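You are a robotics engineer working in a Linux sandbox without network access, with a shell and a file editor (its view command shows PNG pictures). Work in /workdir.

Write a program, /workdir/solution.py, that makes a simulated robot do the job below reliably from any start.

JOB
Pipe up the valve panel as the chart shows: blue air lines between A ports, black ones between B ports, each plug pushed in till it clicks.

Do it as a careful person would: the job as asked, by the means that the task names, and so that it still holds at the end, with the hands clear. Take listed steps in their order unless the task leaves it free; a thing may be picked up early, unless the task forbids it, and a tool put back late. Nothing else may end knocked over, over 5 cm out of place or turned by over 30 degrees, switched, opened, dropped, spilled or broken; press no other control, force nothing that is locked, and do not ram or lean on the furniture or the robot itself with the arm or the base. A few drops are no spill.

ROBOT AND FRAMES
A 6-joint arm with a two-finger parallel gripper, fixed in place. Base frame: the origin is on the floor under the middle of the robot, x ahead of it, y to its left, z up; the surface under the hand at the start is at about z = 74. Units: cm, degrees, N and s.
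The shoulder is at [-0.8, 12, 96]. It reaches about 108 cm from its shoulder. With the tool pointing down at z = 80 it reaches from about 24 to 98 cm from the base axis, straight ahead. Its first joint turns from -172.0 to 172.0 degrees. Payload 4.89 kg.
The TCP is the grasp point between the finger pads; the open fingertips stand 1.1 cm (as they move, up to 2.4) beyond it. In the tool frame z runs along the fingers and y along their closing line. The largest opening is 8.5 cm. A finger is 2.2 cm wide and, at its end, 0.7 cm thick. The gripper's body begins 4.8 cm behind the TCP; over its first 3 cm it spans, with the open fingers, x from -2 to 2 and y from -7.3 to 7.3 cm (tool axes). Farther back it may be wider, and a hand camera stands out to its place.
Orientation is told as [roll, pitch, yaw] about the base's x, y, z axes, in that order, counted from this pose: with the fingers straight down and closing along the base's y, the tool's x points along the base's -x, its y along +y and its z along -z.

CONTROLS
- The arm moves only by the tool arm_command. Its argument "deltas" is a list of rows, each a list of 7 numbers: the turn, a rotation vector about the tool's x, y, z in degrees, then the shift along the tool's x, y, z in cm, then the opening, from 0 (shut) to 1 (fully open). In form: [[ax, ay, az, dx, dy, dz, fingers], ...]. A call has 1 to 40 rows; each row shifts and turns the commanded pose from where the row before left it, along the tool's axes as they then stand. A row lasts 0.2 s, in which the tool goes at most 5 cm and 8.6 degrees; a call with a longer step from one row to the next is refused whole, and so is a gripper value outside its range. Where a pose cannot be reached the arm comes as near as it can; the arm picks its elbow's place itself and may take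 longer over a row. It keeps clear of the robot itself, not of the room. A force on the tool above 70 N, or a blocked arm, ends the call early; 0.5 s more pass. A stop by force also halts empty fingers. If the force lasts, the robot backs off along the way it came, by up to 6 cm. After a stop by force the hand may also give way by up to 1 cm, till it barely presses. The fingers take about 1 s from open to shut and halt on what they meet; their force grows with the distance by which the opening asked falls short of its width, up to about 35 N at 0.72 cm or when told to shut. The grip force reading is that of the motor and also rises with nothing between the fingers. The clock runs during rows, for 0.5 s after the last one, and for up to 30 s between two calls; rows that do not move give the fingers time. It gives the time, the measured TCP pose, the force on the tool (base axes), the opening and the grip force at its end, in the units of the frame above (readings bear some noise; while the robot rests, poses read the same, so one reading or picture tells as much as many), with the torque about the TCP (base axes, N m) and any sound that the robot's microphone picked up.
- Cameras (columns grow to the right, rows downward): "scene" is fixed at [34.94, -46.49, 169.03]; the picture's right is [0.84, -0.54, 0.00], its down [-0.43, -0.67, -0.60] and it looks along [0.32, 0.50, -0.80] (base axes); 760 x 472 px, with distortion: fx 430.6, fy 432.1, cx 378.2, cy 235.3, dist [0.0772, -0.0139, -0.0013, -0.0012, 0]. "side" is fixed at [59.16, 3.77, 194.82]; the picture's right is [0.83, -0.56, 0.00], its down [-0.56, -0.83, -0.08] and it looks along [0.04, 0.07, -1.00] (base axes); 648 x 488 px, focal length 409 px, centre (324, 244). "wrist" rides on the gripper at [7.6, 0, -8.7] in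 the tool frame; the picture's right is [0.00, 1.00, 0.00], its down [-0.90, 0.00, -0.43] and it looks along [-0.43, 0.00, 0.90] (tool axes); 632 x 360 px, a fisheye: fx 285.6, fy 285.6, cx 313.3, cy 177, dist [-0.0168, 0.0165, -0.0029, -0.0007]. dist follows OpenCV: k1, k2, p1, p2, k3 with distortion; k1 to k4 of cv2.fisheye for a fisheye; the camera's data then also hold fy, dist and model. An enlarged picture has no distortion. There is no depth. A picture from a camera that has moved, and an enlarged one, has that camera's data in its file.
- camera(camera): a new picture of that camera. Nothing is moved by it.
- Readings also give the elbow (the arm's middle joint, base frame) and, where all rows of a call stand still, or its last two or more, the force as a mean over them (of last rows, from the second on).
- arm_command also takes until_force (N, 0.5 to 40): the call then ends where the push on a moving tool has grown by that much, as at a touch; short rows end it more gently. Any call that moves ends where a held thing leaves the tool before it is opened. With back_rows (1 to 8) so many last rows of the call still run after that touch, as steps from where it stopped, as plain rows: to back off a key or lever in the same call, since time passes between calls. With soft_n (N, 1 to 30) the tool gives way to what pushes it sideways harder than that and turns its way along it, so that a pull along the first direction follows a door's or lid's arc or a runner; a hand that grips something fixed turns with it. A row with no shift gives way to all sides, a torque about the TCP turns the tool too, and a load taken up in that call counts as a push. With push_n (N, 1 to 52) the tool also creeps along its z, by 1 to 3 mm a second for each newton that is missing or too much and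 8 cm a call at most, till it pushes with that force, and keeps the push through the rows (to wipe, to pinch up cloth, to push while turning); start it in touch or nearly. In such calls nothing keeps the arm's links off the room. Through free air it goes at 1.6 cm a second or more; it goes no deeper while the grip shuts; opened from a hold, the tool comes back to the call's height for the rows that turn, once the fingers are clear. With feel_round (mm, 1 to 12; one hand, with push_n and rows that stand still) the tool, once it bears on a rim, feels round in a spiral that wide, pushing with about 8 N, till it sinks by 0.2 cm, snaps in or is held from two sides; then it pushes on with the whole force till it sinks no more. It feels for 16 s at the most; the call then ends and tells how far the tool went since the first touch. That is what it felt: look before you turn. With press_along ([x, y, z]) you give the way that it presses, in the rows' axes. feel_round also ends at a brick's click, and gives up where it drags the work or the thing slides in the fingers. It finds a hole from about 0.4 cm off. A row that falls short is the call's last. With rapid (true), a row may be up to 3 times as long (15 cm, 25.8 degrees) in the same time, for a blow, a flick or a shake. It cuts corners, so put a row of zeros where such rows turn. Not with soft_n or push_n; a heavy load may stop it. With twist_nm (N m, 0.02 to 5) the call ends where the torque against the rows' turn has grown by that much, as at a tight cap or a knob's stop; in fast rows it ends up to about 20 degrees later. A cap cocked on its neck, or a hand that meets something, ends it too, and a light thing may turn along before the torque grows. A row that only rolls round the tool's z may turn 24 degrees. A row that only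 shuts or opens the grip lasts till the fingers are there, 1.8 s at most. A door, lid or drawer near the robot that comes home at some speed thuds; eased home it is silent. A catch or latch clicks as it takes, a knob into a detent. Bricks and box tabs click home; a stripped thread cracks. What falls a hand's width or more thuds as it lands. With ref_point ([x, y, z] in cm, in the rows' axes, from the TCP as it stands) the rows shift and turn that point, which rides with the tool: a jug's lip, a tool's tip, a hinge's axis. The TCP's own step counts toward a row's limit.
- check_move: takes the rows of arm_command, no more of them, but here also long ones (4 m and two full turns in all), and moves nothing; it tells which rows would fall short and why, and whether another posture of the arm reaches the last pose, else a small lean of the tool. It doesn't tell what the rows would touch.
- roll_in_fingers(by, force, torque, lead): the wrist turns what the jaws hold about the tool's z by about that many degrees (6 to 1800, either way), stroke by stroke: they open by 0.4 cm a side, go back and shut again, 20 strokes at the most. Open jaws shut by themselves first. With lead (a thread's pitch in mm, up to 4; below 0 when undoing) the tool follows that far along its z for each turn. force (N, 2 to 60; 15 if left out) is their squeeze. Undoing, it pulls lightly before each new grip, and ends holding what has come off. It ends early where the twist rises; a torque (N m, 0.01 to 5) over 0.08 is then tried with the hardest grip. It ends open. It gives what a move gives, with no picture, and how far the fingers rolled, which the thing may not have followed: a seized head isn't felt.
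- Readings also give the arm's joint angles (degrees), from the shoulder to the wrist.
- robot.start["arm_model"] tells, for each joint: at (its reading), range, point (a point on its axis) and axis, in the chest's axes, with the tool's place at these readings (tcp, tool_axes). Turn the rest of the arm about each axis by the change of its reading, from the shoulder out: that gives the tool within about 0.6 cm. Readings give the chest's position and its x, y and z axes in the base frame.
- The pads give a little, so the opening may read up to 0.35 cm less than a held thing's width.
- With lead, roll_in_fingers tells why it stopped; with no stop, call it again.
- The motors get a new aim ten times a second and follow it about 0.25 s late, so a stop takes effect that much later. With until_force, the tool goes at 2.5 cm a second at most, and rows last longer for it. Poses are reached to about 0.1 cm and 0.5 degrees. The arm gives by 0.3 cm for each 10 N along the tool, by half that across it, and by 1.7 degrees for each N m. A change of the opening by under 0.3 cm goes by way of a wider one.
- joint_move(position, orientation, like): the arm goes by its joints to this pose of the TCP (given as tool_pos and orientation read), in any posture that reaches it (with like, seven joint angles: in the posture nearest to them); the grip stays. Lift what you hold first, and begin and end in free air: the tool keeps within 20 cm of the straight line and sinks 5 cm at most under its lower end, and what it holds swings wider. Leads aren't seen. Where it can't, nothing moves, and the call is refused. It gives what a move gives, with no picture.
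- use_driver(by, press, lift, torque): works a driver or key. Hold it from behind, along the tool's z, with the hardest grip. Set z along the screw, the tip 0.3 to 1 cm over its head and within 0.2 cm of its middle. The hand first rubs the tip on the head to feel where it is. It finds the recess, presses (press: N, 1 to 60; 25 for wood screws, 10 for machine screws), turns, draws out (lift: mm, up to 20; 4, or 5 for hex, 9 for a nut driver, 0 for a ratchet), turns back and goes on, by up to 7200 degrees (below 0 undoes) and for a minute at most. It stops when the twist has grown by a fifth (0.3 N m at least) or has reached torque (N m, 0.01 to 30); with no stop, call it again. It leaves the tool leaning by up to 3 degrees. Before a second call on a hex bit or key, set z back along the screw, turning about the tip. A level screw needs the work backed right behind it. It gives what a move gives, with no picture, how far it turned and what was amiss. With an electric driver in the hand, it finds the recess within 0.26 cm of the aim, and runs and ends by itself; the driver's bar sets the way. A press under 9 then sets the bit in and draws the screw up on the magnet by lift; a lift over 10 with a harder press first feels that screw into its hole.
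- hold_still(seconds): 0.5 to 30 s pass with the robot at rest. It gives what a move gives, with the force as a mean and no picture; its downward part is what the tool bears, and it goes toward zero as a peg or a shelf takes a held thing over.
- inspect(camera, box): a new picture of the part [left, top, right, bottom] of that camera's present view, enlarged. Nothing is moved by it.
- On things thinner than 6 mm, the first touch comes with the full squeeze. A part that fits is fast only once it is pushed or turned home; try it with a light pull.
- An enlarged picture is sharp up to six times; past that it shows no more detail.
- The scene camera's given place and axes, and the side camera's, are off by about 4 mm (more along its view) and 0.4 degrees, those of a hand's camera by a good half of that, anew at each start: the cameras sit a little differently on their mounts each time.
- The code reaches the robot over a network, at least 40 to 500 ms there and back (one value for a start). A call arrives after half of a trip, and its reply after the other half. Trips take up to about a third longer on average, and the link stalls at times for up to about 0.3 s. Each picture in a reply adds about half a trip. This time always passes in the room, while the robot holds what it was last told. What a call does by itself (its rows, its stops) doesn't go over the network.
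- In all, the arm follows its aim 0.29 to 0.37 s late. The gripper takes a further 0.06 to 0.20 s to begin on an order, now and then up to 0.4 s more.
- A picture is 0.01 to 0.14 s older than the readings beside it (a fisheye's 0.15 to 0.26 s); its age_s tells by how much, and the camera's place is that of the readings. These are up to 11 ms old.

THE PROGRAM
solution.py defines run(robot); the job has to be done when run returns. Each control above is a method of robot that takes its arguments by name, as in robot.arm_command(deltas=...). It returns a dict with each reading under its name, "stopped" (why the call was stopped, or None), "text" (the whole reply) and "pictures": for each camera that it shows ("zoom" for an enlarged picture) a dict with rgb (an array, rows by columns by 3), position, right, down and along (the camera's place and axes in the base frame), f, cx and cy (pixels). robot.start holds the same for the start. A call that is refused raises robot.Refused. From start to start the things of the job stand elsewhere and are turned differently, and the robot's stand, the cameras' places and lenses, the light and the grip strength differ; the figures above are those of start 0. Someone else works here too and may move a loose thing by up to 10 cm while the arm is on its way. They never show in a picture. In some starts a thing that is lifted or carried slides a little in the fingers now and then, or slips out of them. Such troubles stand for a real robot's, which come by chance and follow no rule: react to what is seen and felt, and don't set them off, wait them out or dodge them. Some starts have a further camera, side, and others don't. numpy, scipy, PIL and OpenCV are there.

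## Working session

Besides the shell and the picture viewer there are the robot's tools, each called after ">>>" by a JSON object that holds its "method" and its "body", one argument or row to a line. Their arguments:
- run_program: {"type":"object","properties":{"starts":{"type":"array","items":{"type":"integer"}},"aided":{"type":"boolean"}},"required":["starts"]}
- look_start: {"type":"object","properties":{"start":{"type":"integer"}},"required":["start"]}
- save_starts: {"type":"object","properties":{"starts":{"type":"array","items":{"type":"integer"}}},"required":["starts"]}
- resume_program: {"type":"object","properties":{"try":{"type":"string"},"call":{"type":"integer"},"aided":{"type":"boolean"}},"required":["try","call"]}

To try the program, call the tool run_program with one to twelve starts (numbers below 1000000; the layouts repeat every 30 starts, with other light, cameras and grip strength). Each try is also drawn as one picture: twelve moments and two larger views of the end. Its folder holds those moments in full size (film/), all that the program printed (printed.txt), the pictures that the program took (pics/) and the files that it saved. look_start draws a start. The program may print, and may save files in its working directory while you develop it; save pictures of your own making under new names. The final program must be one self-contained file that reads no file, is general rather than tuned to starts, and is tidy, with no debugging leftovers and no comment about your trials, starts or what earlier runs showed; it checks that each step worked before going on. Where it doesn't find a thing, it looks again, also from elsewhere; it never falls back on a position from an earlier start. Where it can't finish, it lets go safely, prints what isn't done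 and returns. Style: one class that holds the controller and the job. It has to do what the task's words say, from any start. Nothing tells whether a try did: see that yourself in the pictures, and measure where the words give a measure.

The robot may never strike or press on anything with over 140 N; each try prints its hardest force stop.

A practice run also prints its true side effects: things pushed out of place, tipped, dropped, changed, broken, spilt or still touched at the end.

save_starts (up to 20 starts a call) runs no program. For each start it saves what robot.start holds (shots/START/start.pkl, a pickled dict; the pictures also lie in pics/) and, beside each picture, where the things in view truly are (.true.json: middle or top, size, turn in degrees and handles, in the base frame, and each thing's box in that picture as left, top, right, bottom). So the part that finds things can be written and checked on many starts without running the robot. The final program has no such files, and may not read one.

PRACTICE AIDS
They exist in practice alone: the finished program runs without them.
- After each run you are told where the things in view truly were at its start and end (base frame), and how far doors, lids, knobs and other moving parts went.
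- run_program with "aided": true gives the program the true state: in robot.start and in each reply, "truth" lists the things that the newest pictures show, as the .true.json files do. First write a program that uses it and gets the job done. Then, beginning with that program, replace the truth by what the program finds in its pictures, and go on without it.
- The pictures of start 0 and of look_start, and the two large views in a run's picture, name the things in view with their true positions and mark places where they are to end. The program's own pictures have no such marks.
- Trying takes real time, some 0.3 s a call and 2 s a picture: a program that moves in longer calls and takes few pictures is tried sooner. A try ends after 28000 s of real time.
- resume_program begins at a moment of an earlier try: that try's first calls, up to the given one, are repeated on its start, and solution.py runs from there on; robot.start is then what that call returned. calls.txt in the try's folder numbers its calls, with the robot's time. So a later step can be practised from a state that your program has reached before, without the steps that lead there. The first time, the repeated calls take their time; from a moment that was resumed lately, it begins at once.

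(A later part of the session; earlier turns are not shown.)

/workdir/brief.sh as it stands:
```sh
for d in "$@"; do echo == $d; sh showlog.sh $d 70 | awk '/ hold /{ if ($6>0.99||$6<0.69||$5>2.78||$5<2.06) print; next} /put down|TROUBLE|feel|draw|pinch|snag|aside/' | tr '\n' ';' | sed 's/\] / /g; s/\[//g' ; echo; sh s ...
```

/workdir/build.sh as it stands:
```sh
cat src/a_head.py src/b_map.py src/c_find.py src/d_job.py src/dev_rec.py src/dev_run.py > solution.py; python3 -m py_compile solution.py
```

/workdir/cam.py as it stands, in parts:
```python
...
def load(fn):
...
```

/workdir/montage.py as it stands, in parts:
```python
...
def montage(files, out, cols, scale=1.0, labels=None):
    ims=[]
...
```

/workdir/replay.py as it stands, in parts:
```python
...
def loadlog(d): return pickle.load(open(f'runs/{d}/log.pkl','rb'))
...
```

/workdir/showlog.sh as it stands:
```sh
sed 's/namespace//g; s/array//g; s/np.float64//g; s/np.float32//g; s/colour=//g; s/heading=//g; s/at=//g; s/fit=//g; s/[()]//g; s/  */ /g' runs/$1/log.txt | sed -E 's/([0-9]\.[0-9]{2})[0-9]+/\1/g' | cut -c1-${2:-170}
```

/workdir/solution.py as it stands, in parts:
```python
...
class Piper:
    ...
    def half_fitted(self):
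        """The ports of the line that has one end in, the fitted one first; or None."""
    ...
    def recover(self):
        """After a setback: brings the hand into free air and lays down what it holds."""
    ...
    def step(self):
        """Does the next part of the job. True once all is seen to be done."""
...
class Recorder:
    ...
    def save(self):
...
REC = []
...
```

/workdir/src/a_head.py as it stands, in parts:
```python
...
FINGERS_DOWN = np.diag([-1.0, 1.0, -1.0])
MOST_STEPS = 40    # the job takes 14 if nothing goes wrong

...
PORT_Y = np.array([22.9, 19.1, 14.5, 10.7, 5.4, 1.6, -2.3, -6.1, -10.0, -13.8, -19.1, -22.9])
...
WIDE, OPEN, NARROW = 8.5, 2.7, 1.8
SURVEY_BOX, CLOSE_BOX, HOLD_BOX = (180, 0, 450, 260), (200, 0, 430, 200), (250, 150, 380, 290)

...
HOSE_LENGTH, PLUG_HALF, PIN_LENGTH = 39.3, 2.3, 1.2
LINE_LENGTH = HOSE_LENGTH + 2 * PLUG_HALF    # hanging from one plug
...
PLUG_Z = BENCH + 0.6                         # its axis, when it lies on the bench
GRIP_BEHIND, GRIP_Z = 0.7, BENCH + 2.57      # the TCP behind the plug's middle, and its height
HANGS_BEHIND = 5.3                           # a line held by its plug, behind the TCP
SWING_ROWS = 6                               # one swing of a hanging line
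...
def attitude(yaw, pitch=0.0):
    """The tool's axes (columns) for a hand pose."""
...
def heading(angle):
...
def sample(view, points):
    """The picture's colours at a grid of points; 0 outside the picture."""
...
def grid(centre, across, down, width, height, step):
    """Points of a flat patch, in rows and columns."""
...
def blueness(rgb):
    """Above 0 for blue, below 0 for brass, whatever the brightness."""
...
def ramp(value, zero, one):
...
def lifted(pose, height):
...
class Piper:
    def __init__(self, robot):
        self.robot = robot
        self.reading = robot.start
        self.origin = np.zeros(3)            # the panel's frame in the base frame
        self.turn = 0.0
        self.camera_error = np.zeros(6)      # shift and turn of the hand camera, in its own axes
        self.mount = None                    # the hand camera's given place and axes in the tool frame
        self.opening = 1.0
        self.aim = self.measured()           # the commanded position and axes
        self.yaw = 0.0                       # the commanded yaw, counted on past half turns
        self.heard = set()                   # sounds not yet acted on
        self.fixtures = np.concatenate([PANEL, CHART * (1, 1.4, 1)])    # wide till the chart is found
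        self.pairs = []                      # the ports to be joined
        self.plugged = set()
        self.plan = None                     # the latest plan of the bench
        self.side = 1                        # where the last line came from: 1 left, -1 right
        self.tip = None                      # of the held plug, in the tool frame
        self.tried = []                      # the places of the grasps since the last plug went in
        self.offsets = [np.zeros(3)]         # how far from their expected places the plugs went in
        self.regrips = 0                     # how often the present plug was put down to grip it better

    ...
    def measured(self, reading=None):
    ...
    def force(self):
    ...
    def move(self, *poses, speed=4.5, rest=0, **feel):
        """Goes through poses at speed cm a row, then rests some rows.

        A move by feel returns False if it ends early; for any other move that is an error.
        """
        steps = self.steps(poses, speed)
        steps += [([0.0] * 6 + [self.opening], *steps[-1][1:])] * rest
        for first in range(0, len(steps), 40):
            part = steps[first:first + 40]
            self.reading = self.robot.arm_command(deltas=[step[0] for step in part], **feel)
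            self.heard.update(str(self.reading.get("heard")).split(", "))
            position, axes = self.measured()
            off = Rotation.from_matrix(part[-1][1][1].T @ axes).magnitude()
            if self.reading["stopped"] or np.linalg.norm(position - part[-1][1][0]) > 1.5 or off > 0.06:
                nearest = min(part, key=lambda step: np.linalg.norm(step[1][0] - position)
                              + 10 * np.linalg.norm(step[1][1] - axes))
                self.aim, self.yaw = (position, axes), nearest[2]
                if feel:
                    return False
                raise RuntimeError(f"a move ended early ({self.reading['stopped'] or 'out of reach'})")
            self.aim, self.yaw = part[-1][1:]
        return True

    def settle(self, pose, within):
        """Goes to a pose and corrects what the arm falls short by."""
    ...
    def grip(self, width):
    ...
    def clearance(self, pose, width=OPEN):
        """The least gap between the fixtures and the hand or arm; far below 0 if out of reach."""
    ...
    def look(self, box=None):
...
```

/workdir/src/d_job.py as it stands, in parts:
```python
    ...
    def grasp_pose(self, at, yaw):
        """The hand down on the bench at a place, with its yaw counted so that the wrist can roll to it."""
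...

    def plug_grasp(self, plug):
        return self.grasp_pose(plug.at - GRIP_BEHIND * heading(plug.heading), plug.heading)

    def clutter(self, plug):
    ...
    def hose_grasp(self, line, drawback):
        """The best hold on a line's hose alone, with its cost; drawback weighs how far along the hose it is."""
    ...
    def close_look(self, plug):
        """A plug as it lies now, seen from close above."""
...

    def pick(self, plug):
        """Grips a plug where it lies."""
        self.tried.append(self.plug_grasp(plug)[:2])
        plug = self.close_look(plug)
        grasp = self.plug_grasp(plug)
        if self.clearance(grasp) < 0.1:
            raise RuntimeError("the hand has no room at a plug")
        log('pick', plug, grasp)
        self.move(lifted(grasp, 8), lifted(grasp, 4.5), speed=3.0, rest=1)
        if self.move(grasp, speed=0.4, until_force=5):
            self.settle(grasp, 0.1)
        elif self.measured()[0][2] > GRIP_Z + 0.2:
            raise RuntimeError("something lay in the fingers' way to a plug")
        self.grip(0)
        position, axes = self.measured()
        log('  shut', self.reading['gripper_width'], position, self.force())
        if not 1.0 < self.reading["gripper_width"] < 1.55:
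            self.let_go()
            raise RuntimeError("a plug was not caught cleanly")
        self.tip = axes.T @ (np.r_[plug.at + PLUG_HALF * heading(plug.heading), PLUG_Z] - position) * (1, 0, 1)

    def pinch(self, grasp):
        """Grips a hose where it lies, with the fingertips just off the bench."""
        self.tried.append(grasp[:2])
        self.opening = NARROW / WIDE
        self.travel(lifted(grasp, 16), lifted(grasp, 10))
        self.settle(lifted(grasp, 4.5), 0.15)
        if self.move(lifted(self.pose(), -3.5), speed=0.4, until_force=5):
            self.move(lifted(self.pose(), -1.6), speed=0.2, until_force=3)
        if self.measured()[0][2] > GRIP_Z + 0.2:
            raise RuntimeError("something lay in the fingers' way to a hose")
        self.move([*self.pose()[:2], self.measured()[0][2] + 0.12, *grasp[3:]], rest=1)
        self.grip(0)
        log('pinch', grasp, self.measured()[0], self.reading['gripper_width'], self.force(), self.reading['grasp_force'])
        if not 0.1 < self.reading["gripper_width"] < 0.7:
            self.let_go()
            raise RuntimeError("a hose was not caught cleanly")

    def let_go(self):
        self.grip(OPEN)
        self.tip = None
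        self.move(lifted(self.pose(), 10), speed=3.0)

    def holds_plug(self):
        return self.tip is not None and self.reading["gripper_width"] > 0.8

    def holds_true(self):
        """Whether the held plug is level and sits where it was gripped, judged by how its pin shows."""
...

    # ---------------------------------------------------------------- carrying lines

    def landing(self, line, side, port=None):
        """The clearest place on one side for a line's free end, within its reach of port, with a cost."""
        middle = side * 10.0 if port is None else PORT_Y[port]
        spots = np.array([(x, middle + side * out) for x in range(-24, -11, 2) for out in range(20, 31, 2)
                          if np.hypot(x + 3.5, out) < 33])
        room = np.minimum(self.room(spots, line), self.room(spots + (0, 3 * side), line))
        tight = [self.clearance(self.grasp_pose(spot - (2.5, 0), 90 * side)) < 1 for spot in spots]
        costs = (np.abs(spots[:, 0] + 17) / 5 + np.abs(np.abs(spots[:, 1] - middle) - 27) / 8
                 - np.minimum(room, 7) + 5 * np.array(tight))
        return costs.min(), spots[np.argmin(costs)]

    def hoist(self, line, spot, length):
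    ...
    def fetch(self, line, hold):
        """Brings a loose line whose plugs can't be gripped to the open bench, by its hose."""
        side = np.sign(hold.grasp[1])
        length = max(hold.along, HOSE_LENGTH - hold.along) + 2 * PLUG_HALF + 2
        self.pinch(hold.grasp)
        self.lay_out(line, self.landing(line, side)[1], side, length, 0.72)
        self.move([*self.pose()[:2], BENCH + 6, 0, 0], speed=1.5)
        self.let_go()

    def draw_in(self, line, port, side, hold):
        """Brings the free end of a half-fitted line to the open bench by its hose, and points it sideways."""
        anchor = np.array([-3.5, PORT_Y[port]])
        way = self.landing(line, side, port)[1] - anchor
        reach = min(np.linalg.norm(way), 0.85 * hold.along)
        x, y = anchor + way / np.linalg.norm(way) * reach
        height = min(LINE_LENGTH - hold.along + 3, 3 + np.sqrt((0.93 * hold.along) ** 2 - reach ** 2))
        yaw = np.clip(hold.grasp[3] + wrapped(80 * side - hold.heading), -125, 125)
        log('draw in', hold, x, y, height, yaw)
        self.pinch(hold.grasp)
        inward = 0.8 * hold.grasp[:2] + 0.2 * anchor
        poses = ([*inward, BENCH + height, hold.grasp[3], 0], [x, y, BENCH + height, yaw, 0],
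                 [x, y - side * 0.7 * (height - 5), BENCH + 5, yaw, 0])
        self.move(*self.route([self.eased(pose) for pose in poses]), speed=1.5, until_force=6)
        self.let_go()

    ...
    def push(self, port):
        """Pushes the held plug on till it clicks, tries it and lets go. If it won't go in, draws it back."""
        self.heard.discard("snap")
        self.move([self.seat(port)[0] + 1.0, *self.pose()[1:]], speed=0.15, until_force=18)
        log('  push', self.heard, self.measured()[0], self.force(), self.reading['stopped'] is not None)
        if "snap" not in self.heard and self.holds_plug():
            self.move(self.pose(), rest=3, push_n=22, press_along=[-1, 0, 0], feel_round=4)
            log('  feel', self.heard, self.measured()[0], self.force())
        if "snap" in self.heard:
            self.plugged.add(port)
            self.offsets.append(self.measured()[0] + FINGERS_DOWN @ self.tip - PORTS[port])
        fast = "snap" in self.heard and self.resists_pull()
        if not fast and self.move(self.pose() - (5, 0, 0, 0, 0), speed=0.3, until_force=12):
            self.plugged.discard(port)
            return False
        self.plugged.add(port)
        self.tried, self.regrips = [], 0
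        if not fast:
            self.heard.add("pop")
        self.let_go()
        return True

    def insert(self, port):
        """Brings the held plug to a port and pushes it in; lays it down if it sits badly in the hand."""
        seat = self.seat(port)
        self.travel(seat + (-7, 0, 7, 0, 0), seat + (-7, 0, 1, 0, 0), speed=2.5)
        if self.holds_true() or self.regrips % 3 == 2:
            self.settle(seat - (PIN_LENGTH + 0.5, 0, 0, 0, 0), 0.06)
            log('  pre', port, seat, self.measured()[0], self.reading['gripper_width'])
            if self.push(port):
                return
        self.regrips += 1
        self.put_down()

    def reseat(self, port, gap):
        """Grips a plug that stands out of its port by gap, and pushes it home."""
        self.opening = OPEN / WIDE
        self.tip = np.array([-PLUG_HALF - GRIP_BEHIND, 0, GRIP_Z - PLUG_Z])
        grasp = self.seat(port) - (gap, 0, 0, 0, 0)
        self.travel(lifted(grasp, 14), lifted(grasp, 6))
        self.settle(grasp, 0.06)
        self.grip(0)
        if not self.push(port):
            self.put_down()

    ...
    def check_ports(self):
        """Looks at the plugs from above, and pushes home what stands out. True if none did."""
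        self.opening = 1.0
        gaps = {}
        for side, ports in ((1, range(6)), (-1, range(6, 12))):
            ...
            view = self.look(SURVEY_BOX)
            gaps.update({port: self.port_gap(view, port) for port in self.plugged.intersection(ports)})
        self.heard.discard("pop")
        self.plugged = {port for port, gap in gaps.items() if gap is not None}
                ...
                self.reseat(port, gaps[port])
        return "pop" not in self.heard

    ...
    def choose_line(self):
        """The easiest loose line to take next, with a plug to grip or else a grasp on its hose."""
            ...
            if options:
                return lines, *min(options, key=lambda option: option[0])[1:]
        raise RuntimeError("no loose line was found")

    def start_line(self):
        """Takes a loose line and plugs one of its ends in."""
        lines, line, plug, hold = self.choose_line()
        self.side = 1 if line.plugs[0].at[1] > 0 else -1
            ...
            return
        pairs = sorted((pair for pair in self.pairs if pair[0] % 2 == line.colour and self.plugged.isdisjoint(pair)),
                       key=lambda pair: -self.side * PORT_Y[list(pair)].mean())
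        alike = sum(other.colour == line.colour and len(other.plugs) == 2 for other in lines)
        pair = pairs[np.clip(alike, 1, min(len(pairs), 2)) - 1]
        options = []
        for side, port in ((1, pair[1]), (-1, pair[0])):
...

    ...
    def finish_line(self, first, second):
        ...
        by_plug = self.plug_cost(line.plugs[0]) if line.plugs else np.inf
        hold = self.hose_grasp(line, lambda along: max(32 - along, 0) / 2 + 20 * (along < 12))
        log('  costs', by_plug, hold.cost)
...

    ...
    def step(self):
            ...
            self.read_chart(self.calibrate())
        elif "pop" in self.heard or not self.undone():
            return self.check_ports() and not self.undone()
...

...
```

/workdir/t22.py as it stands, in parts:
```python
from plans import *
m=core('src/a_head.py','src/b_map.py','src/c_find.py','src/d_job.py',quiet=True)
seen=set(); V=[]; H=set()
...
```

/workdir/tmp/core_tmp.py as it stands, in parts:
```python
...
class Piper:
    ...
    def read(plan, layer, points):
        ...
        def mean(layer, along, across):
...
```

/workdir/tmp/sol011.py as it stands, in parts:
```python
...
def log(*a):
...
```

View /workdir/tmp/m.png

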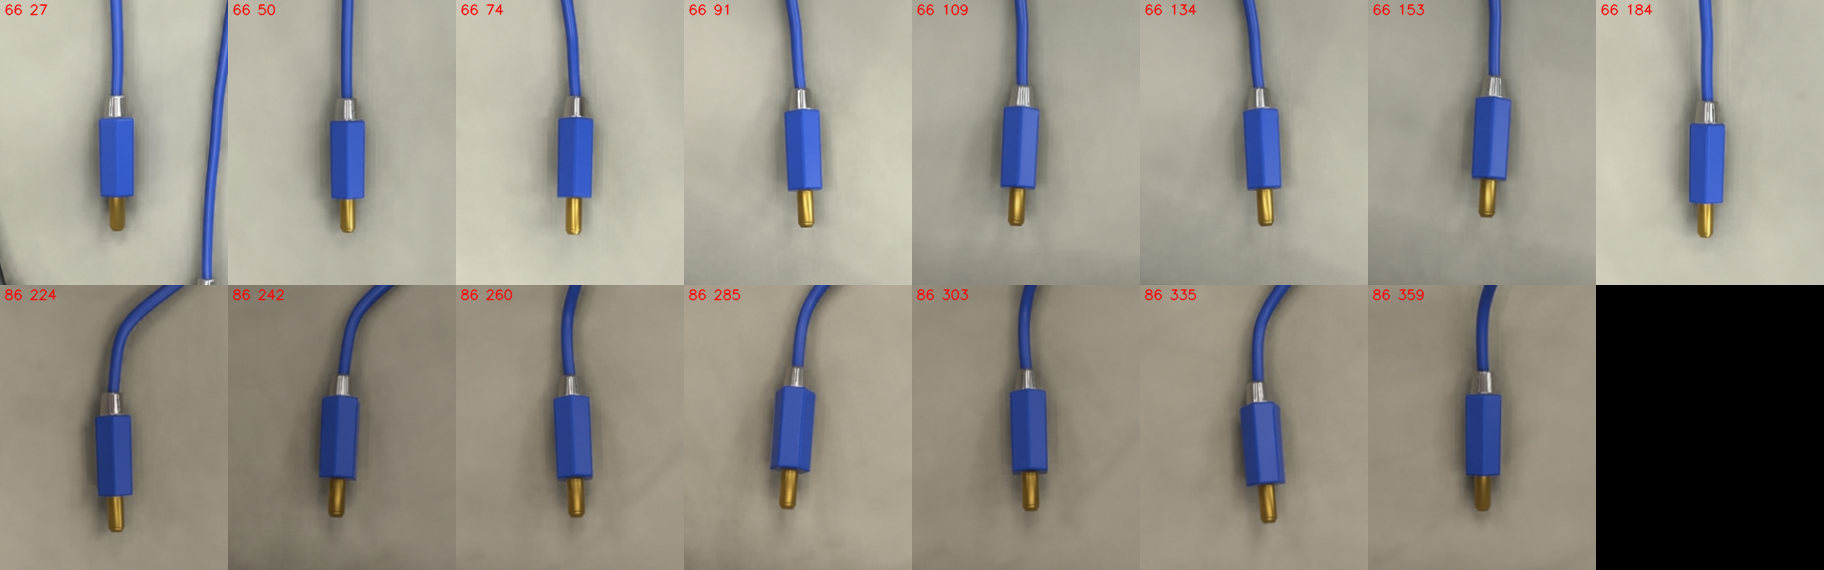

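```bash
cd /workdir && sh showlog.sh 018_start86 150 | awk -F'[][ ]' '$2>=485' | grep -v "trace\| pull\| pre \|options\|port\|TROUBLE"; python3 - <<'EOF'
import cv2,glob
from montage import montage
ims=[];labs=[]
for fn in sorted(glob.glob('runs/018_start86/plan_*.png')):
    n=int(fn[-8:-4])
    if n>500: ims.append(cv2.imread(fn)[420:850,550:1200]); labs.append(str(n))
montage(ims,'tmp/m.png',4,0.7,labs)
EOF
```

```text
[485 0] clutter [ 18.82 -29.85] 0.0
[485 0] clutter [ 26.39 -29.43] 0.0
[485 0] line 3, 9 3 [4.23, 1, 9, [-16. , 12.2], -1.93, -1, 3, [-16. , -19.3]]
[487 0] pick 1, [ 18.85, -29.85], -24.0, 0.97 [ 18.21 -29.56 76.57 -24. 0. ]
[494 1316] shut 1.36 [ 18.24 -29.52 76.55] [ 0.31 -0.21 0.11]
[494 1316] aside
[494 1316] top [ 0. -44. 137.9 0. -20. ]
[498 1363] laid [-16. -19.3] [-10.7 -19.3 115.9 0. 0. ] 1.36
[500 0] hold 1.66 2.46 0.79
[503 1374] push {'snap', 'None'} [-1.62 10.78 79.48] [-1. 0.7 -1. ] True
[511 0] mate 3 [[-14.75, -12.63], -116.0, 0.94]
[511 0] clutter [-14.75 -12.63] 0.92
[511 0] costs 15.78 1.30
[511 0] draw in cost=1.30, grasp=[-12.84, -3.03, 76.57, -80. , 0. ], along=31.0, -80.00 -13.63 -13.62 14.69 -80.00
[517 1406] pinch [-12.84 -3.03 76.57 -80. 0. ] [-12.7 -3.09 76.66] 0.22 [-0.11 0.01 -0.04] 21.2
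[524 0] mate 3 [[-13.23, -15.67], -111.0, 0.79]
[524 0] clutter [-13.23 -15.67] 0.49
[524 0] costs 10.29 6.29
[526 0] pick 1, [-13.27, -15.85], -109.0, 0.79 [ -13.04 -15.19 76.57 -109. 0. ]
[533 1455] shut 1.36 [-12.76 -15.31 76.73] [ 6.75 -1.95 10.68]
[536 0] hold 1.48 2.0 0.52
[536 0] put down [ -8. -12. 76.57 0. 0. ]
[544 0] mate 3 [[ -6.94, -11.79], -53.0, 0.82]
[544 0] clutter [ -6.94 -11.79] 1.01
[544 0] costs inf 9.88
[544 0] draw in cost=9.88, grasp=[-14.48, -2.49, 76.57, -55. , 0. ], along=29.0, -55.00 -12.98 -12.05 13.94 -79.99
[553 0] mate 3 [[ -6.88, -11.9 ], -54.0, 0.82]
[553 0] clutter [ -6.88 -11.9 ] 0.73
[553 0] costs inf 15.18
[553 0] draw in cost=15.18, grasp=[-14.44, -2.49, 76.57, -52. , 0. ], along=29.0, -51.99 -12.98 -12.05 13.94 -80.00
[562 0] mate 3 [[ -6.96, -11.8 ], -53.0, 0.82]
[562 0] clutter [ -6.96 -11.8 ] 0.78
[562 0] costs inf 15.66
[562 0] draw in cost=15.66, grasp=[-10.9 , -7.3 , 76.57, -55.01, 0. ], along=35.0, -55.01 -14.94 -16.76 11.89 -80.0
[571 0] mate 3 [[ -6.63, -11.54], -55.0, 0.82]
[571 0] clutter [ -6.63 -11.54] 0.23
[571 0] costs inf 7.97
[571 0] draw in cost=7.97, grasp=[-12.85, -3.01, 76.57, -48. , 0. ], along=31.0, -47.99 -13.63 -13.62 14.69 -80.0
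[577 1570] pinch [-12.85 -3.01 76.57 -48. 0. ] [-12.87 -2.98 76.57] 0.24 [-0.05 -0.07 0.28] 20.3
[584 0] mate 3 [[-13. , -16.32], -93.0, 0.78]
[584 0] clutter [-13. -16.32] 0.74
[584 0] costs 22.50 0.82
[584 0] draw in cost=0.82, grasp=[-12.4 , -10.38, 76.57, 82. , 0. ], along=35.0, -97.99 -14.94 -16.76 11.89 99.99
[590 1614] pinch [-12.4 -10.38 76.57 82. 0. ] [-12.36 -10.38 76.58] 0.26 [ 0.12 -0.04 0. ] 20.8
[597 0] mate 3 [[-13.49, -16.43], -85.0, 0.87]
[597 0] clutter [-13.49 -16.43] 1.52
[597 0] costs 26.73 0.76
[597 0] draw in cost=0.76, grasp=[-14.08, -8.84, 76.57, -77. , 0. ], along=33.0, -76.99 -14.28 -15.19 13.89 -79.99
[606 0] mate 3 [[-13.34, -16.2 ], -88.0, 0.90]
[606 0] clutter [-13.34 -16.2 ] 1.11
[606 0] costs 24.15 7.9
[606 0] draw in cost=7.9, grasp=[-13.21, -10.25, 76.57, -90. , 0. ], along=35.0, -90.0 -14.94 -16.76 11.89 -80.0
[612 1684] pinch [-13.21 -10.25 76.57 -90. 0. ] [-13.31 -10.34 76.58] 0.22 [-0.13 -0.09 0.17] 20.6
[619 0] mate 3 [[-13.2 , -15.92], -81.0, 0.92]
[619 0] clutter [-13.2 -15.92] 0.92
[619 0] costs 22.90 7.78
[619 0] draw in cost=7.78, grasp=[-14.42, -7.28, 76.57, -65. , 0. ], along=32.0, -64.99 -13.96 -14.40 14.89 -80.00
[628 0] mate 3 [[-13.21, -15.92], -81.0, 0.92]
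[628 0] clutter [-13.21 -15.92] 0.89
[628 0] costs 22.71 9.42
[628 0] draw in cost=9.42, grasp=[-15.32, 9.5 , 76.57, 42. , 0. ], along=14.0, -138.0 -8.07 -0.28 8.28 100.0
[634 1752] pinch [-15.32 9.5 76.57 42. 0. ] [-15.24 9.5 76.56] 0.28 [ 0.05 -0.1 0.31] 21.2
[641 0] mate 3 [[-13.08, -16.3 ], -131.0, 0.95]
[641 0] clutter [-13.08 -16.3 ] 0.69
[641 0] costs 21.38 1.29
[641 0] draw in cost=1.29, grasp=[ -8.77, -11.2 , 76.57, 63. , 0. ], along=35.0, -117.00 -14.94 -16.76 11.89 100.0
[647 1791] pinch [ -8.77 -11.2 76.57 63. 0. ] [ -8.66 -11.2 76.58] 0.22 [-0.13 0.14 -0.24] 20.4
[654 0] mate 3 [[-13.53, -17.22], -84.0, 0.89]
[654 0] clutter [-13.53 -17.22] 1.66
[654 0] costs 20.49 3.69
[654 0] draw in cost=3.69, grasp=[-18.3 , -3.09, 76.57, -70. , 0. ], along=26.0, -69.99 -12.0 -9.7 12.81 -80.0
[660 1834] pinch [-18.3 -3.09 76.57 -70. 0. ] [-18.38 -3.13 76.57] 0.23 [-0.15 0.06 0.12] 20.6
[667 0] mate 3 [[-12.91, -12.43], -152.0, 0.93]
[667 0] clutter [-12.91 -12.43] 0.07
[667 0] costs 0.74 3.20
[669 0] pick 1, [-13.06, -12.55], -152.0, 0.99 [ -12.44 -12.22 76.57 -152. 0. ]
[673 1876] shut 1.35 [-12.39 -12.26 76.49] [-0.09 0.14 -0.11]
[676 0] hold 1.74 2.34 0.59
[676 0] put down [ -8. -14. 76.57 -0. 0. ]
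[684 0] mate 3 [[ -7.19, -14.13], -47.0, 0.91]
[684 0] clutter [ -7.19 -14.13] 0.0
[684 0] costs 2.06 6.39
[686 0] pick 1, [ -7.09, -14.21], -46.0, 0.99 [ -7.57 -13.71 76.57 -46. 0. ]
[690 1918] shut 1.43 [ -7.61 -13.73 76.6 ] [0.11 0.16 0.09]
[693 0] hold 1.48 2.30 0.82
[697 1932] push {'snap', 'None'} [ -1.56 -13.73 79.53] [-3. 2.5 3.1] True
```

View /workdir/tmp/m.png

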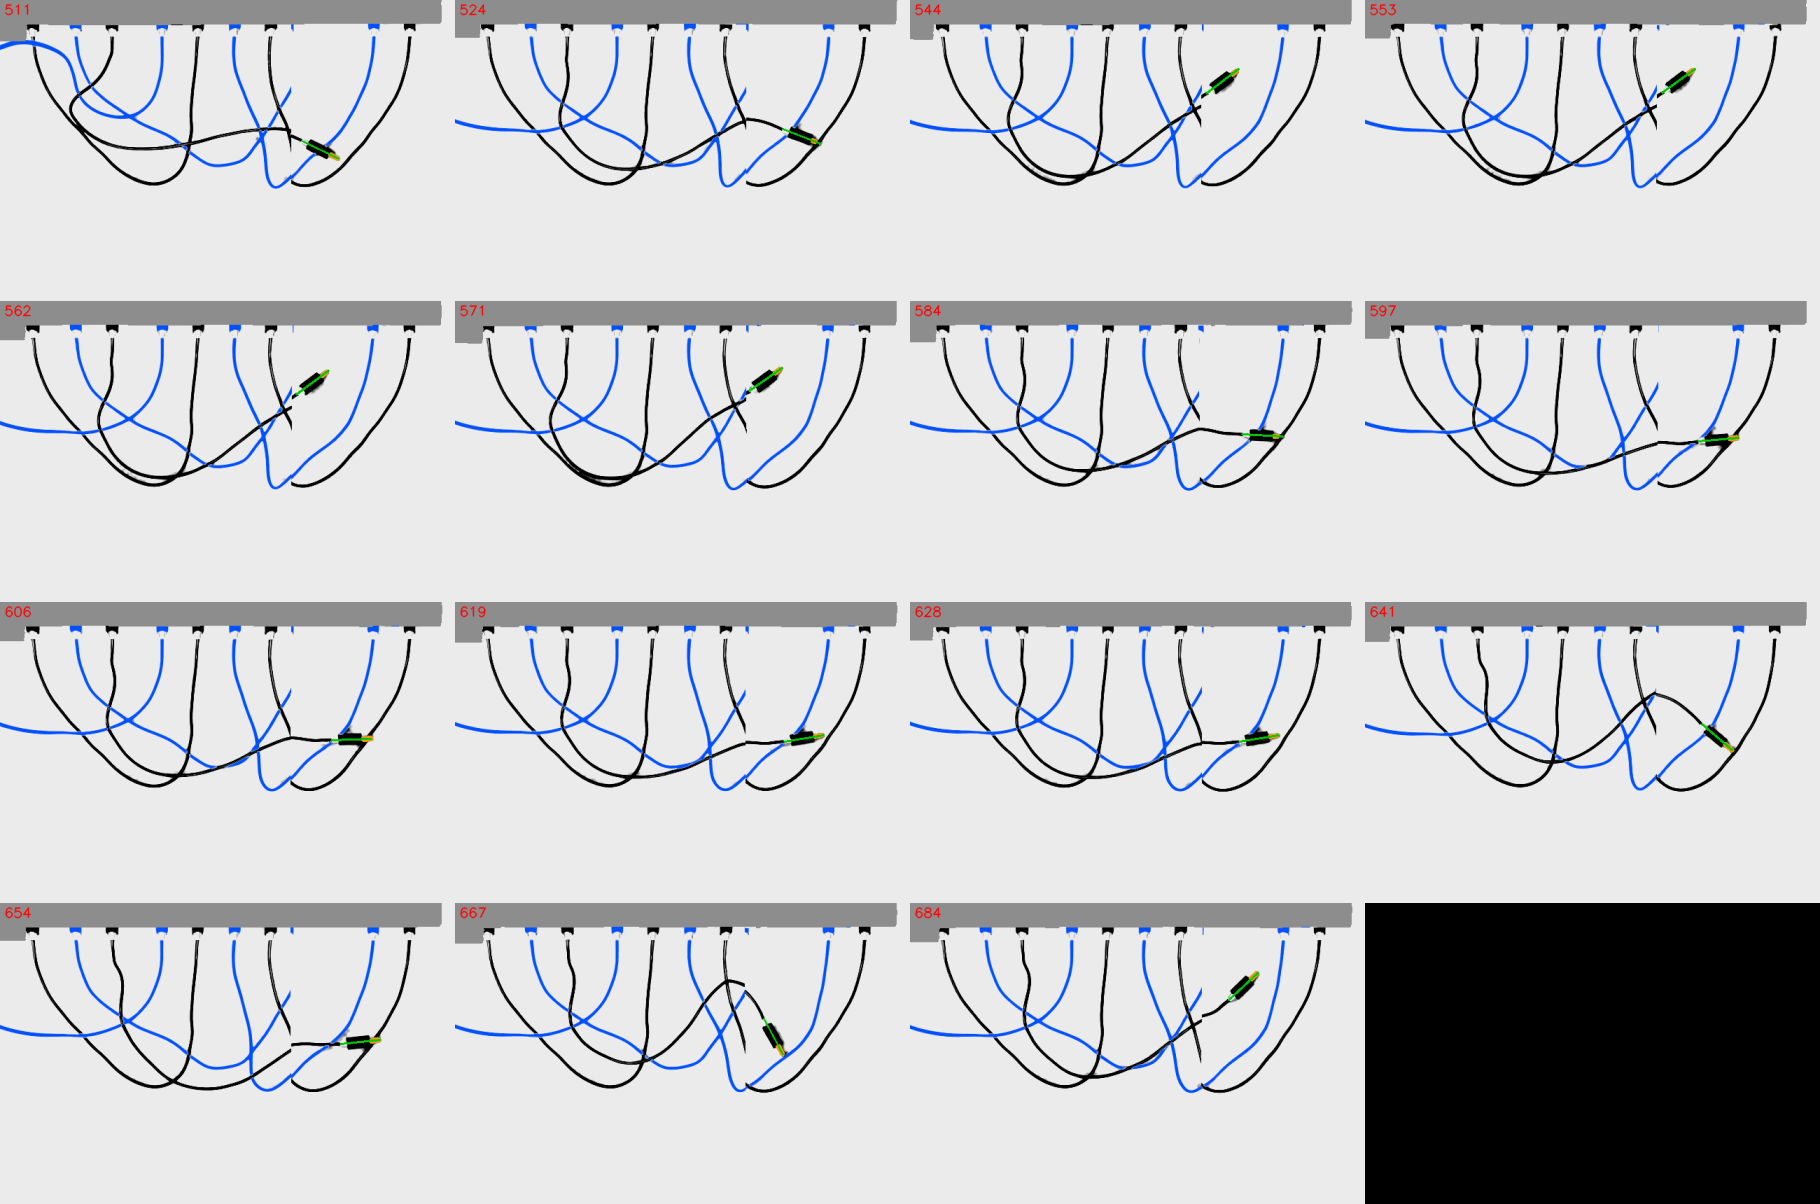

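```bash
cd /workdir && cp -r src old/src_018 && python3 - <<'EOF'
def sub(fn, a, b, n=1):
    s=open(fn).read(); assert s.count(a)==n, (fn, a, s.count(a)); open(fn,'w').write(s.replace(a,b))
A,D='src/a_head.py','src/d_job.py'
sub(A,"MOST_STEPS = 40 ","MOST_STEPS = 60 ")
sub(A,"(250, 150, 380, 290)","(240, 160, 390, 310)")
sub(A,"HANGS_BEHIND =","""HELD_MIDDLE = np.array([-GRIP_BEHIND, 0.0, GRIP_Z - PLUG_Z])    # of a plug in the fingers, in the tool frame
HELD_TIP = HELD_MIDDLE - (PLUG_HALF, 0.0, 0.0)
HANGS_BEHIND =""")
sub(A,"        self.tip = None                      # of the held plug, in the tool frame\n","        self.tip = HELD_TIP                  # of the held plug, in the tool frame\n")
sub(A,"        self.offsets =","        self.drawn_to = []                   # and the places that a free end was drawn to\n        self.offsets =")
sub(D,'''    def plug_grasp(self, plug):
        return self.grasp_pose(plug.at - GRIP_BEHIND * heading(plug.heading), plug.heading)
''','''    def plug_grasp(self, plug, tilt=0.0):
        """The hand round a plug; tilt is how far its pin points up, where its hose tips it onto an edge."""
        yaw = self.grasp_pose(plug.at - GRIP_BEHIND * heading(plug.heading), plug.heading)[3]
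        middle = np.r_[plug.at, PLUG_Z + 1.3 * abs(np.sin(np.radians(tilt)))]
        return np.r_[middle - attitude(yaw, -tilt) @ HELD_MIDDLE, yaw, -tilt]
''')
s=open(D).read()
i=s.index("    def pick("); j=s.index("    def pinch(")
s=s[:i]+'''    def see_pin(self, expected):
        """How far the pin of the plug between the fingers points up, and how far its tip seems out of place."""
        view = self.look(HOLD_BOX)
        position, axes = self.measured()
        strip = grid(expected + (0.3, 0, 0), (0, 1, 0), (-1, 0, 0), 0.3, 4.0, 0.02)
        slope = ndimage.gaussian_filter1d(blueness(sample(view, position + strip @ axes.T)).mean(1), 2.5, order=1)
        along = np.linspace(0, 4, len(slope))
        root = along[np.argmin(np.where(np.abs(along - 1.75) < 1.05, slope, np.inf))]
        tip = along[np.argmax(np.where(np.abs(along - root - 1.0) < 0.7, slope, -np.inf))]
        log('  pin', root, tip, tip - root)
        return PIN_GAIN * (tip - root - PIN_SHOWS), tip - PIN_ENDS

    def pick(self, plug):
        """Grips a plug where it lies, with the hand tilted as the plug is."""
        self.tried.append(self.plug_grasp(plug)[:2])
        plug = self.close_look(plug)
        grasp = self.plug_grasp(plug)
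        if self.clearance(grasp) < 0.1:
            raise RuntimeError("the hand has no room at a plug")
        log('pick', plug, grasp)
        self.move(lifted(grasp, 8), lifted(grasp, 4.5), speed=3.0, rest=1)
        if self.move(grasp, speed=0.4, until_force=5):
            self.settle(grasp, 0.1)
        elif self.measured()[0][2] > GRIP_Z + 0.2:
            raise RuntimeError("something lay in the fingers' way to a plug")
        for _ in range(2):
            tilted = self.plug_grasp(plug, np.clip(self.see_pin(HELD_TIP)[0] - grasp[4], -16, 18))
            if abs(tilted[4] - grasp[4]) < 3 or self.clearance(tilted) < 0.1:
                break
            grasp = tilted
            log('  tilt', grasp)
            self.settle(grasp, 0.1)
        self.grip(0)
        position, axes = self.measured()
        log('  shut', self.reading['gripper_width'], position, self.force())
        if not 1.0 < self.reading["gripper_width"] < 1.55:
            self.let_go()
            raise RuntimeError("a plug was not caught cleanly")
        self.tip = axes.T @ (grasp[:3] + attitude(*grasp[3:]) @ HELD_TIP - position) * (1, 0, 1)

'''+s[j:]
i=s.index("    def holds_plug("); j=s.index("    # ---------------------------------------------------------------- carrying lines")
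s=s[:i]+s[j:]
open(D,'w').write(s)
sub(A,"HANGS_BEHIND =","PIN_SHOWS, PIN_ENDS, PIN_GAIN = 0.84, 2.42, 32.0    # a level pin as the hand camera sees it; degrees of tilt per cm\nHANGS_BEHIND =")
sub(D,"        self.tip = None\n","")
sub(D,'and self.holds_plug():','and self.reading["gripper_width"] > 0.8:')
sub(D,'''        if self.holds_true() or self.regrips % 3 == 2:
''','''        tilt, shift = self.see_pin(self.tip)
        log('  hold', tilt, shift)
        if (abs(tilt) < 5 and abs(shift) < 0.36) or self.regrips % 3 == 2:
''')
sub(D,"        self.tip = np.array([-PLUG_HALF - GRIP_BEHIND, 0, GRIP_Z - PLUG_Z])\n","        self.tip = HELD_TIP\n")
sub(D,"        self.tried, self.regrips = [], 0\n","        self.tried, self.drawn_to, self.regrips = [], [], 0\n")
sub(D,'''        pairs = sorted((pair for pair in self.pairs if pair[0] % 2 == line.colour and self.plugged.isdisjoint(pair)),
                       key=lambda pair: -self.side * PORT_Y[list(pair)].mean())
        alike = sum(other.colour == line.colour and len(other.plugs) == 2 for other in lines)
        pair = pairs[np.clip(alike, 1, min(len(pairs), 2)) - 1]
''','''        pair = min((pair for pair in self.pairs if pair[0] % 2 == line.colour and self.plugged.isdisjoint(pair)),
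                   key=lambda pair: abs(PORT_Y[list(pair)].mean() - 3 * self.side))
''')
sub(D,'"""Takes a loose line and plugs one of its ends in."""','"""Takes a loose line and plugs one end in; the middle ports first, while the bench before them is free."""')
sub(D,"        lines, line, plug, hold = self.choose_line()","        line, plug, hold = self.choose_line()")
sub(D,"return lines, *min(options, key=lambda option: option[0])[1:]","return min(options, key=lambda option: option[0])[1:]")
EOF
python3 - <<'EOF'
import numpy as np
Y=np.array([22.9, 19.1, 14.5, 10.7, 5.4, 1.6, -2.3, -6.1, -10.0, -13.8, -19.1, -22.9])
for p in [(0,4),(2,8),(6,10),(1,5),(3,9),(7,11)]: print(p,Y[list(p)].mean(),[round(abs(Y[list(p)].mean()-3*s),1) for s in (1,-1)])
EOF
cat stat1.py
```

```text
(0, 4) 14.149999999999999 [np.float64(11.1), np.float64(17.2)]
(2, 8) 2.25 [np.float64(0.8), np.float64(5.2)]
(6, 10) -10.700000000000001 [np.float64(13.7), np.float64(7.7)]
(1, 5) 10.350000000000001 [np.float64(7.4), np.float64(13.4)]
(3, 9) -1.5500000000000007 [np.float64(4.6), np.float64(1.4)]
(7, 11) -14.5 [np.float64(17.5), np.float64(11.5)]
import re,glob,numpy as np,subprocess,sys
np.set_printoptions(precision=1,suppress=True,linewidth=200)
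R=[]
for d in sorted(sum((glob.glob(f'runs/{a}_start*') for a in sys.argv[1:]),[])):
    t=subprocess.run(['sh','showlog.sh',d[5:],'300'],capture_output=True,text=True).stdout.split('\n')
    last=None
    for l in t:
        n=[float(x) for x in re.findall(r'-?\d+\.?\d*(?:e-?\d+)?',l)]
        if ' laid ' in l: last=n[2:]
        if 'put down' in l or 'TROUBLE' in l: last=None
        if ' mate ' in l and last and len(n)>6:
            side=np.sign(last[1]-[22.9,19.1,14.5,10.7,5.4,1.6,-2.3,-6.1,-10,-13.8,-19.1,-22.9][int(n[2])])
            R.append((last[0],last[1],last[2]-last[0],n[4]-last[0],side*(n[5]-last[1]),side*n[6],n[2])); last=None
R=np.array(R); print(len(R)); 
print('dx',np.percentile(R[:,3],[0,5,25,50,75,95,100])); print('dy out',np.percentile(R[:,4],[0,5,25,50,75,95,100])); print('head',np.percentile(R[:,5],[0,5,25,50,75,95,100]))
for p in np.unique(R[:,6]): q=R[R[:,6]==p]; print(p,len(q),q.mean(0),q.std(0))
```

```bash
cd /workdir && python3 - <<'EOF'
def sub(fn, a, b, n=1):
    s=open(fn).read(); assert s.count(a)==n, (fn, a, s.count(a)); open(fn,'w').write(s.replace(a,b))
A,D='src/a_head.py','src/d_job.py'
sub(D,'''    def landing(self, line, side, port=None):
        """The clearest place on one side for a line's free end, within its reach of port, with a cost."""
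''','''    def landing(self, line, side, port=None, reach=33.0):
        """The clearest place on one side for a line's free end, within reach of port, with a cost."""
''')
sub(D,'''for out in range(20, 31, 2)
                          if np.hypot(x + 3.5, out) < 33])
''','''for out in np.arange(-13, -2, 2) + reach
                          if np.hypot(x + 3.5, out) < reach])
''')
sub(D,'''                 - np.minimum(room, 7) + 5 * np.array(tight))
''','''                 - np.minimum(room, 7) + 5 * np.array(tight)
                 + sum(4 * ramp(np.linalg.norm(spots - place, axis=1), 5, 2) for place in self.drawn_to))
''')
sub(D,'''        way = self.landing(line, side, port)[1] - anchor
        reach = min(np.linalg.norm(way), 0.85 * hold.along)
        x, y = anchor + way / np.linalg.norm(way) * reach
        height = min(LINE_LENGTH - hold.along + 3, 3 + np.sqrt((0.93 * hold.along) ** 2 - reach ** 2))
''','''        x, y = spot = self.landing(line, side, port, 0.87 * hold.along)[1]
        height = 3 + min(LINE_LENGTH - hold.along, np.sqrt((0.93 * hold.along) ** 2 - np.sum((spot - anchor) ** 2)))
''')
sub(D,'''        self.pinch(hold.grasp)
        inward''','''        self.pinch(hold.grasp)
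        self.drawn_to.append(spot)
        inward''')
sub(D,"lambda along: max(32 - along, 0) / 2 + 20 * (along < 12))","lambda along: max(32 - along, 0) / 2 if along > 13 else np.inf)")
EOF
sh build.sh; sed -n '/def landing/,/return costs/p;/def draw_in/,/let_go/p' solution.py; grep -n "close_0074\|^ *7[3-5]" runs/018_start66/calls.txt | head; sed -n 70,78p runs/018_start66/calls.txt | cut -c1-150
```

```text
    def landing(self, line, side, port=None, reach=33.0):
        """The clearest place on one side for a line's free end, within reach of port, with a cost."""
        middle = side * 10.0 if port is None else PORT_Y[port]
        spots = np.array([(x, middle + side * out) for x in range(-24, -11, 2) for out in np.arange(-13, -2, 2) + reach
                          if np.hypot(x + 3.5, out) < reach])
        room = np.minimum(self.room(spots, line), self.room(spots + (0, 3 * side), line))
        tight = [self.clearance(self.grasp_pose(spot - (2.5, 0), 90 * side)) < 1 for spot in spots]
        costs = (np.abs(spots[:, 0] + 17) / 5 + np.abs(np.abs(spots[:, 1] - middle) - 27) / 8
                 - np.minimum(room, 7) + 5 * np.array(tight)
                 + sum(4 * ramp(np.linalg.norm(spots - place, axis=1), 5, 2) for place in self.drawn_to))
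        return costs.min(), spots[np.argmin(costs)]
    def draw_in(self, line, port, side, hold):
        """Brings the free end of a half-fitted line to the open bench by its hose, and points it sideways."""
        anchor = np.array([-3.5, PORT_Y[port]])
        x, y = spot = self.landing(line, side, port, 0.87 * hold.along)[1]
        height = 3 + min(LINE_LENGTH - hold.along, np.sqrt((0.93 * hold.along) ** 2 - np.sum((spot - anchor) ** 2)))
        yaw = np.clip(hold.grasp[3] + wrapped(80 * side - hold.heading), -125, 125)
        log('draw in', hold, x, y, height, yaw)
        self.pinch(hold.grasp)
        self.drawn_to.append(spot)
        inward = 0.8 * hold.grasp[:2] + 0.2 * anchor
        poses = ([*inward, BENCH + height, hold.grasp[3], 0], [x, y, BENCH + height, yaw, 0],
                 [x, y - side * 0.7 * (height - 5), BENCH + 5, yaw, 0])
        self.move(*self.route([self.eased(pose) for pose in poses]), speed=1.5, until_force=6)
        self.let_go()
73:73 233.5 s arm_command
74:74 233.9 s inspect
75:75 237.1 s arm_command
70 222.3 s inspect
71 226.1 s arm_command
72 226.5 s inspect
73 233.5 s arm_command
74 233.9 s inspect
75 237.1 s arm_command
76 240.6 s arm_command
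77 242.0 s arm_command
78 244.1 s arm_command
```

```bash
cd /workdir && cat > src/dev_resume.py <<'EOF'


def run(robot):
    import pickle
    np.set_printoptions(precision=2, suppress=True, linewidth=200)
    first = pickle.load(open('/workdir/runs/%s/log.pkl' % RESUME, 'rb'))[0][2]
    rec = Recorder(robot); REC[:] = [rec]
    rec.start = {**{k: v for k, v in first.items() if k != 'pictures'}, **robot.hold_still(seconds=0.5)}
    try:
        p = Piper(rec)
        p.step(); p.plugged = set(PLUGGED)
        for _ in range(STEPS):
            try: p.step()
            except RuntimeError as e: log('TROUBLE', e); p.recover()
            if not p.half_fitted(): break
    finally:
        rec.save()
EOF
sh build.sh; cat src/dev_resume.py >> solution.py; echo "RESUME, PLUGGED, STEPS = '018_start66', [8], 3" >> solution.py
```

```text
(no output)
```

>>> {"method": "resume_program", "body": {
  "try": "018_start66",
  "call": 88
}}

```text
start 66: the program ran to its end; ended at 487 s after 89 calls; force stops 0; side effects: none; picture: runs/019_start66/film.png
truly, at the start (base frame, cm): blue air line middle [7.0, 74.4, 74.2]; blue air plug middle [19.7, 82.3, 74.6], turned -63.0 degrees; blue air plug middle [15.5, 76.3, 74.6], turned -63.0 degrees; black air line middle [12.4, 65.3, 74.2]; black air plug middle [23.3, 75.5, 74.6], turned -52.0 degrees; black air plug middle [20.3, 68.8, 74.6], turned -53.0 degrees; blue air line middle [27.0, 62.9, 74.2]; blue air plug middle [35.7, 75.1, 74.6], turned -41.0 degrees; blue air plug middle [34.1, 67.9, 74.6], turned -41.0 degrees; black air line middle [72.9, 26.6, 74.2]; black air plug middle [78.9, 40.3, 74.6], turned -39.0 degrees; black air plug middle [77.5, 33.1, 74.6], turned -39.0 degrees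; blue air line middle [78.6, 12.7, 74.2]; blue air plug middle [79.9, 27.6, 74.6], turned -10.0 degrees; blue air plug middle [82.1, 20.5, 74.6], turned -7.0 degrees; black air line middle [70.8, 4.2, 74.4]
truly, at the end (base frame, cm): blue air line middle [28.2, 28.2, 74.3]; blue air plug middle [23.0, 42.1, 74.6], turned 8.0 degrees; blue air plug middle [33.0, 37.6, 74.7], turned -4.0 degrees; black air line middle [12.4, 65.3, 74.2]; black air plug middle [23.3, 75.5, 74.6], turned -52.0 degrees; black air plug middle [20.3, 68.8, 74.6], turned -53.0 degrees; blue air line middle [27.0, 62.9, 74.2]; blue air plug middle [35.7, 75.1, 74.6], turned -41.0 degrees; blue air plug middle [34.1, 67.9, 74.6], turned -41.0 degrees; black air line middle [72.9, 26.6, 74.2]; black air plug middle [78.9, 40.3, 74.6], turned -39.0 degrees; black air plug middle [77.5, 33.1, 74.6], turned -39.0 degrees; blue air line middle [78.6, 12.7, 74.2]; blue air plug middle [79.9, 27.6, 74.6], turned -10.0 degrees; blue air plug middle [82.1, 20.5, 74.6], turned -7.0 degrees; black air line middle [70.8, 4.2, 74.4]
```

```bash
cd /workdir && sh showlog.sh 019_start66 150 | grep -v "trace\|clutter"
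```

```text
[3 0] match 0 -15 8.07 [44.07, 36.79], 45.03
[5 0] match 35 -15 12.0 [43.84, 36.98], 44.94
[17 0] calib 30 0.00 [44.22 37.11 0.01] 44.99 [-0.39 0.11 -0.29 0.05 -0.08 -0.14]
[19 0] chart [2 0 3 5 4 1] [0.99 0.99 0.97 0.99 0.98 0.99] [0.91 0.05 0.93 0.29 0.93 0.31] 3.72
[41 0] mate 8 []
[41 0] costs inf inf
[41 0] TROUBLE the free end of a line can't be reached
[64 0] mate 8 []
[64 0] costs inf inf
[64 0] TROUBLE the free end of a line can't be reached
[87 0] mate 8 []
[87 0] costs inf inf
[87 0] TROUBLE the free end of a line can't be reached
```

```bash
cd /workdir && python3 - <<'EOF'
def sub(fn, a, b, n=1):
    s=open(fn).read(); assert s.count(a)==n, (fn, a, s.count(a)); open(fn,'w').write(s.replace(a,b))
A,D='src/a_head.py','src/d_job.py'
sub(A,"        self.heard = set()                   # sounds not yet acted on\n","        self.clicked = False                 # a plug was heard to snap in\n        self.in_doubt = False                # a plug may have come out, so the ports need a look\n")
sub(A,'''            self.heard.update(str(self.reading.get("heard")).split(", "))
''','''            self.clicked |= "snap" in str(self.reading.get("heard"))
            self.in_doubt |= "pop" in str(self.reading.get("heard"))
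''')
sub(D,'self.heard.discard("snap")','self.clicked = False')
sub(D,'"snap" not in self.heard','not self.clicked')
sub(D,'"snap" in self.heard','self.clicked',2)
sub(D,"self.heard, self.measured()","self.clicked, self.measured()",2)
sub(D,'''        if not fast:
            self.heard.add("pop")
''','''        self.in_doubt |= not fast
''')
sub(D,'self.heard.discard("pop")','self.in_doubt = False')
sub(D,'''                self.heard.add("pop")
''','''                self.in_doubt = True
''')
sub(D,'return "pop" not in self.heard','return not self.in_doubt')
sub(D,'elif "pop" in self.heard or','elif self.in_doubt or')
sub(D,'''        hold = self.hose_grasp(line, lambda along: max(32''','''        self.in_doubt |= not line.plugs
        hold = self.hose_grasp(line, lambda along: max(32''')
sub(D,'''        raise RuntimeError("no loose line was found")''','''        self.in_doubt = True
        raise RuntimeError("no loose line was found")''')
EOF
sh build.sh; grep -n "heard" solution.py; sed -i 's/if ($6>0.99||$6<0.69||$5>2.78||$5<2.06) print/if ($4>5||$4<-5||$5>0.36||$5<-0.36) print/; s/snag|aside/snag|tilt/' brief.sh; python3 - <<'EOF'
from replay import *
import os,collections
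c=collections.Counter()
for d in sorted(os.listdir('runs')):
    if d[:3] in('016','017','018') and os.path.exists(f'runs/{d}/log.pkl'):
        for n,k,r in loadlog(d): c[str(r.get('heard'))]+=1
print(c)
EOF
```

```text
159:        self.clicked = False                 # a plug was heard to snap in
229:            self.clicked |= "snap" in str(self.reading.get("heard"))
230:            self.in_doubt |= "pop" in str(self.reading.get("heard"))
Counter({'None': 11952, 'snap': 396, 'thud': 3, 'thud, thud': 1})
```

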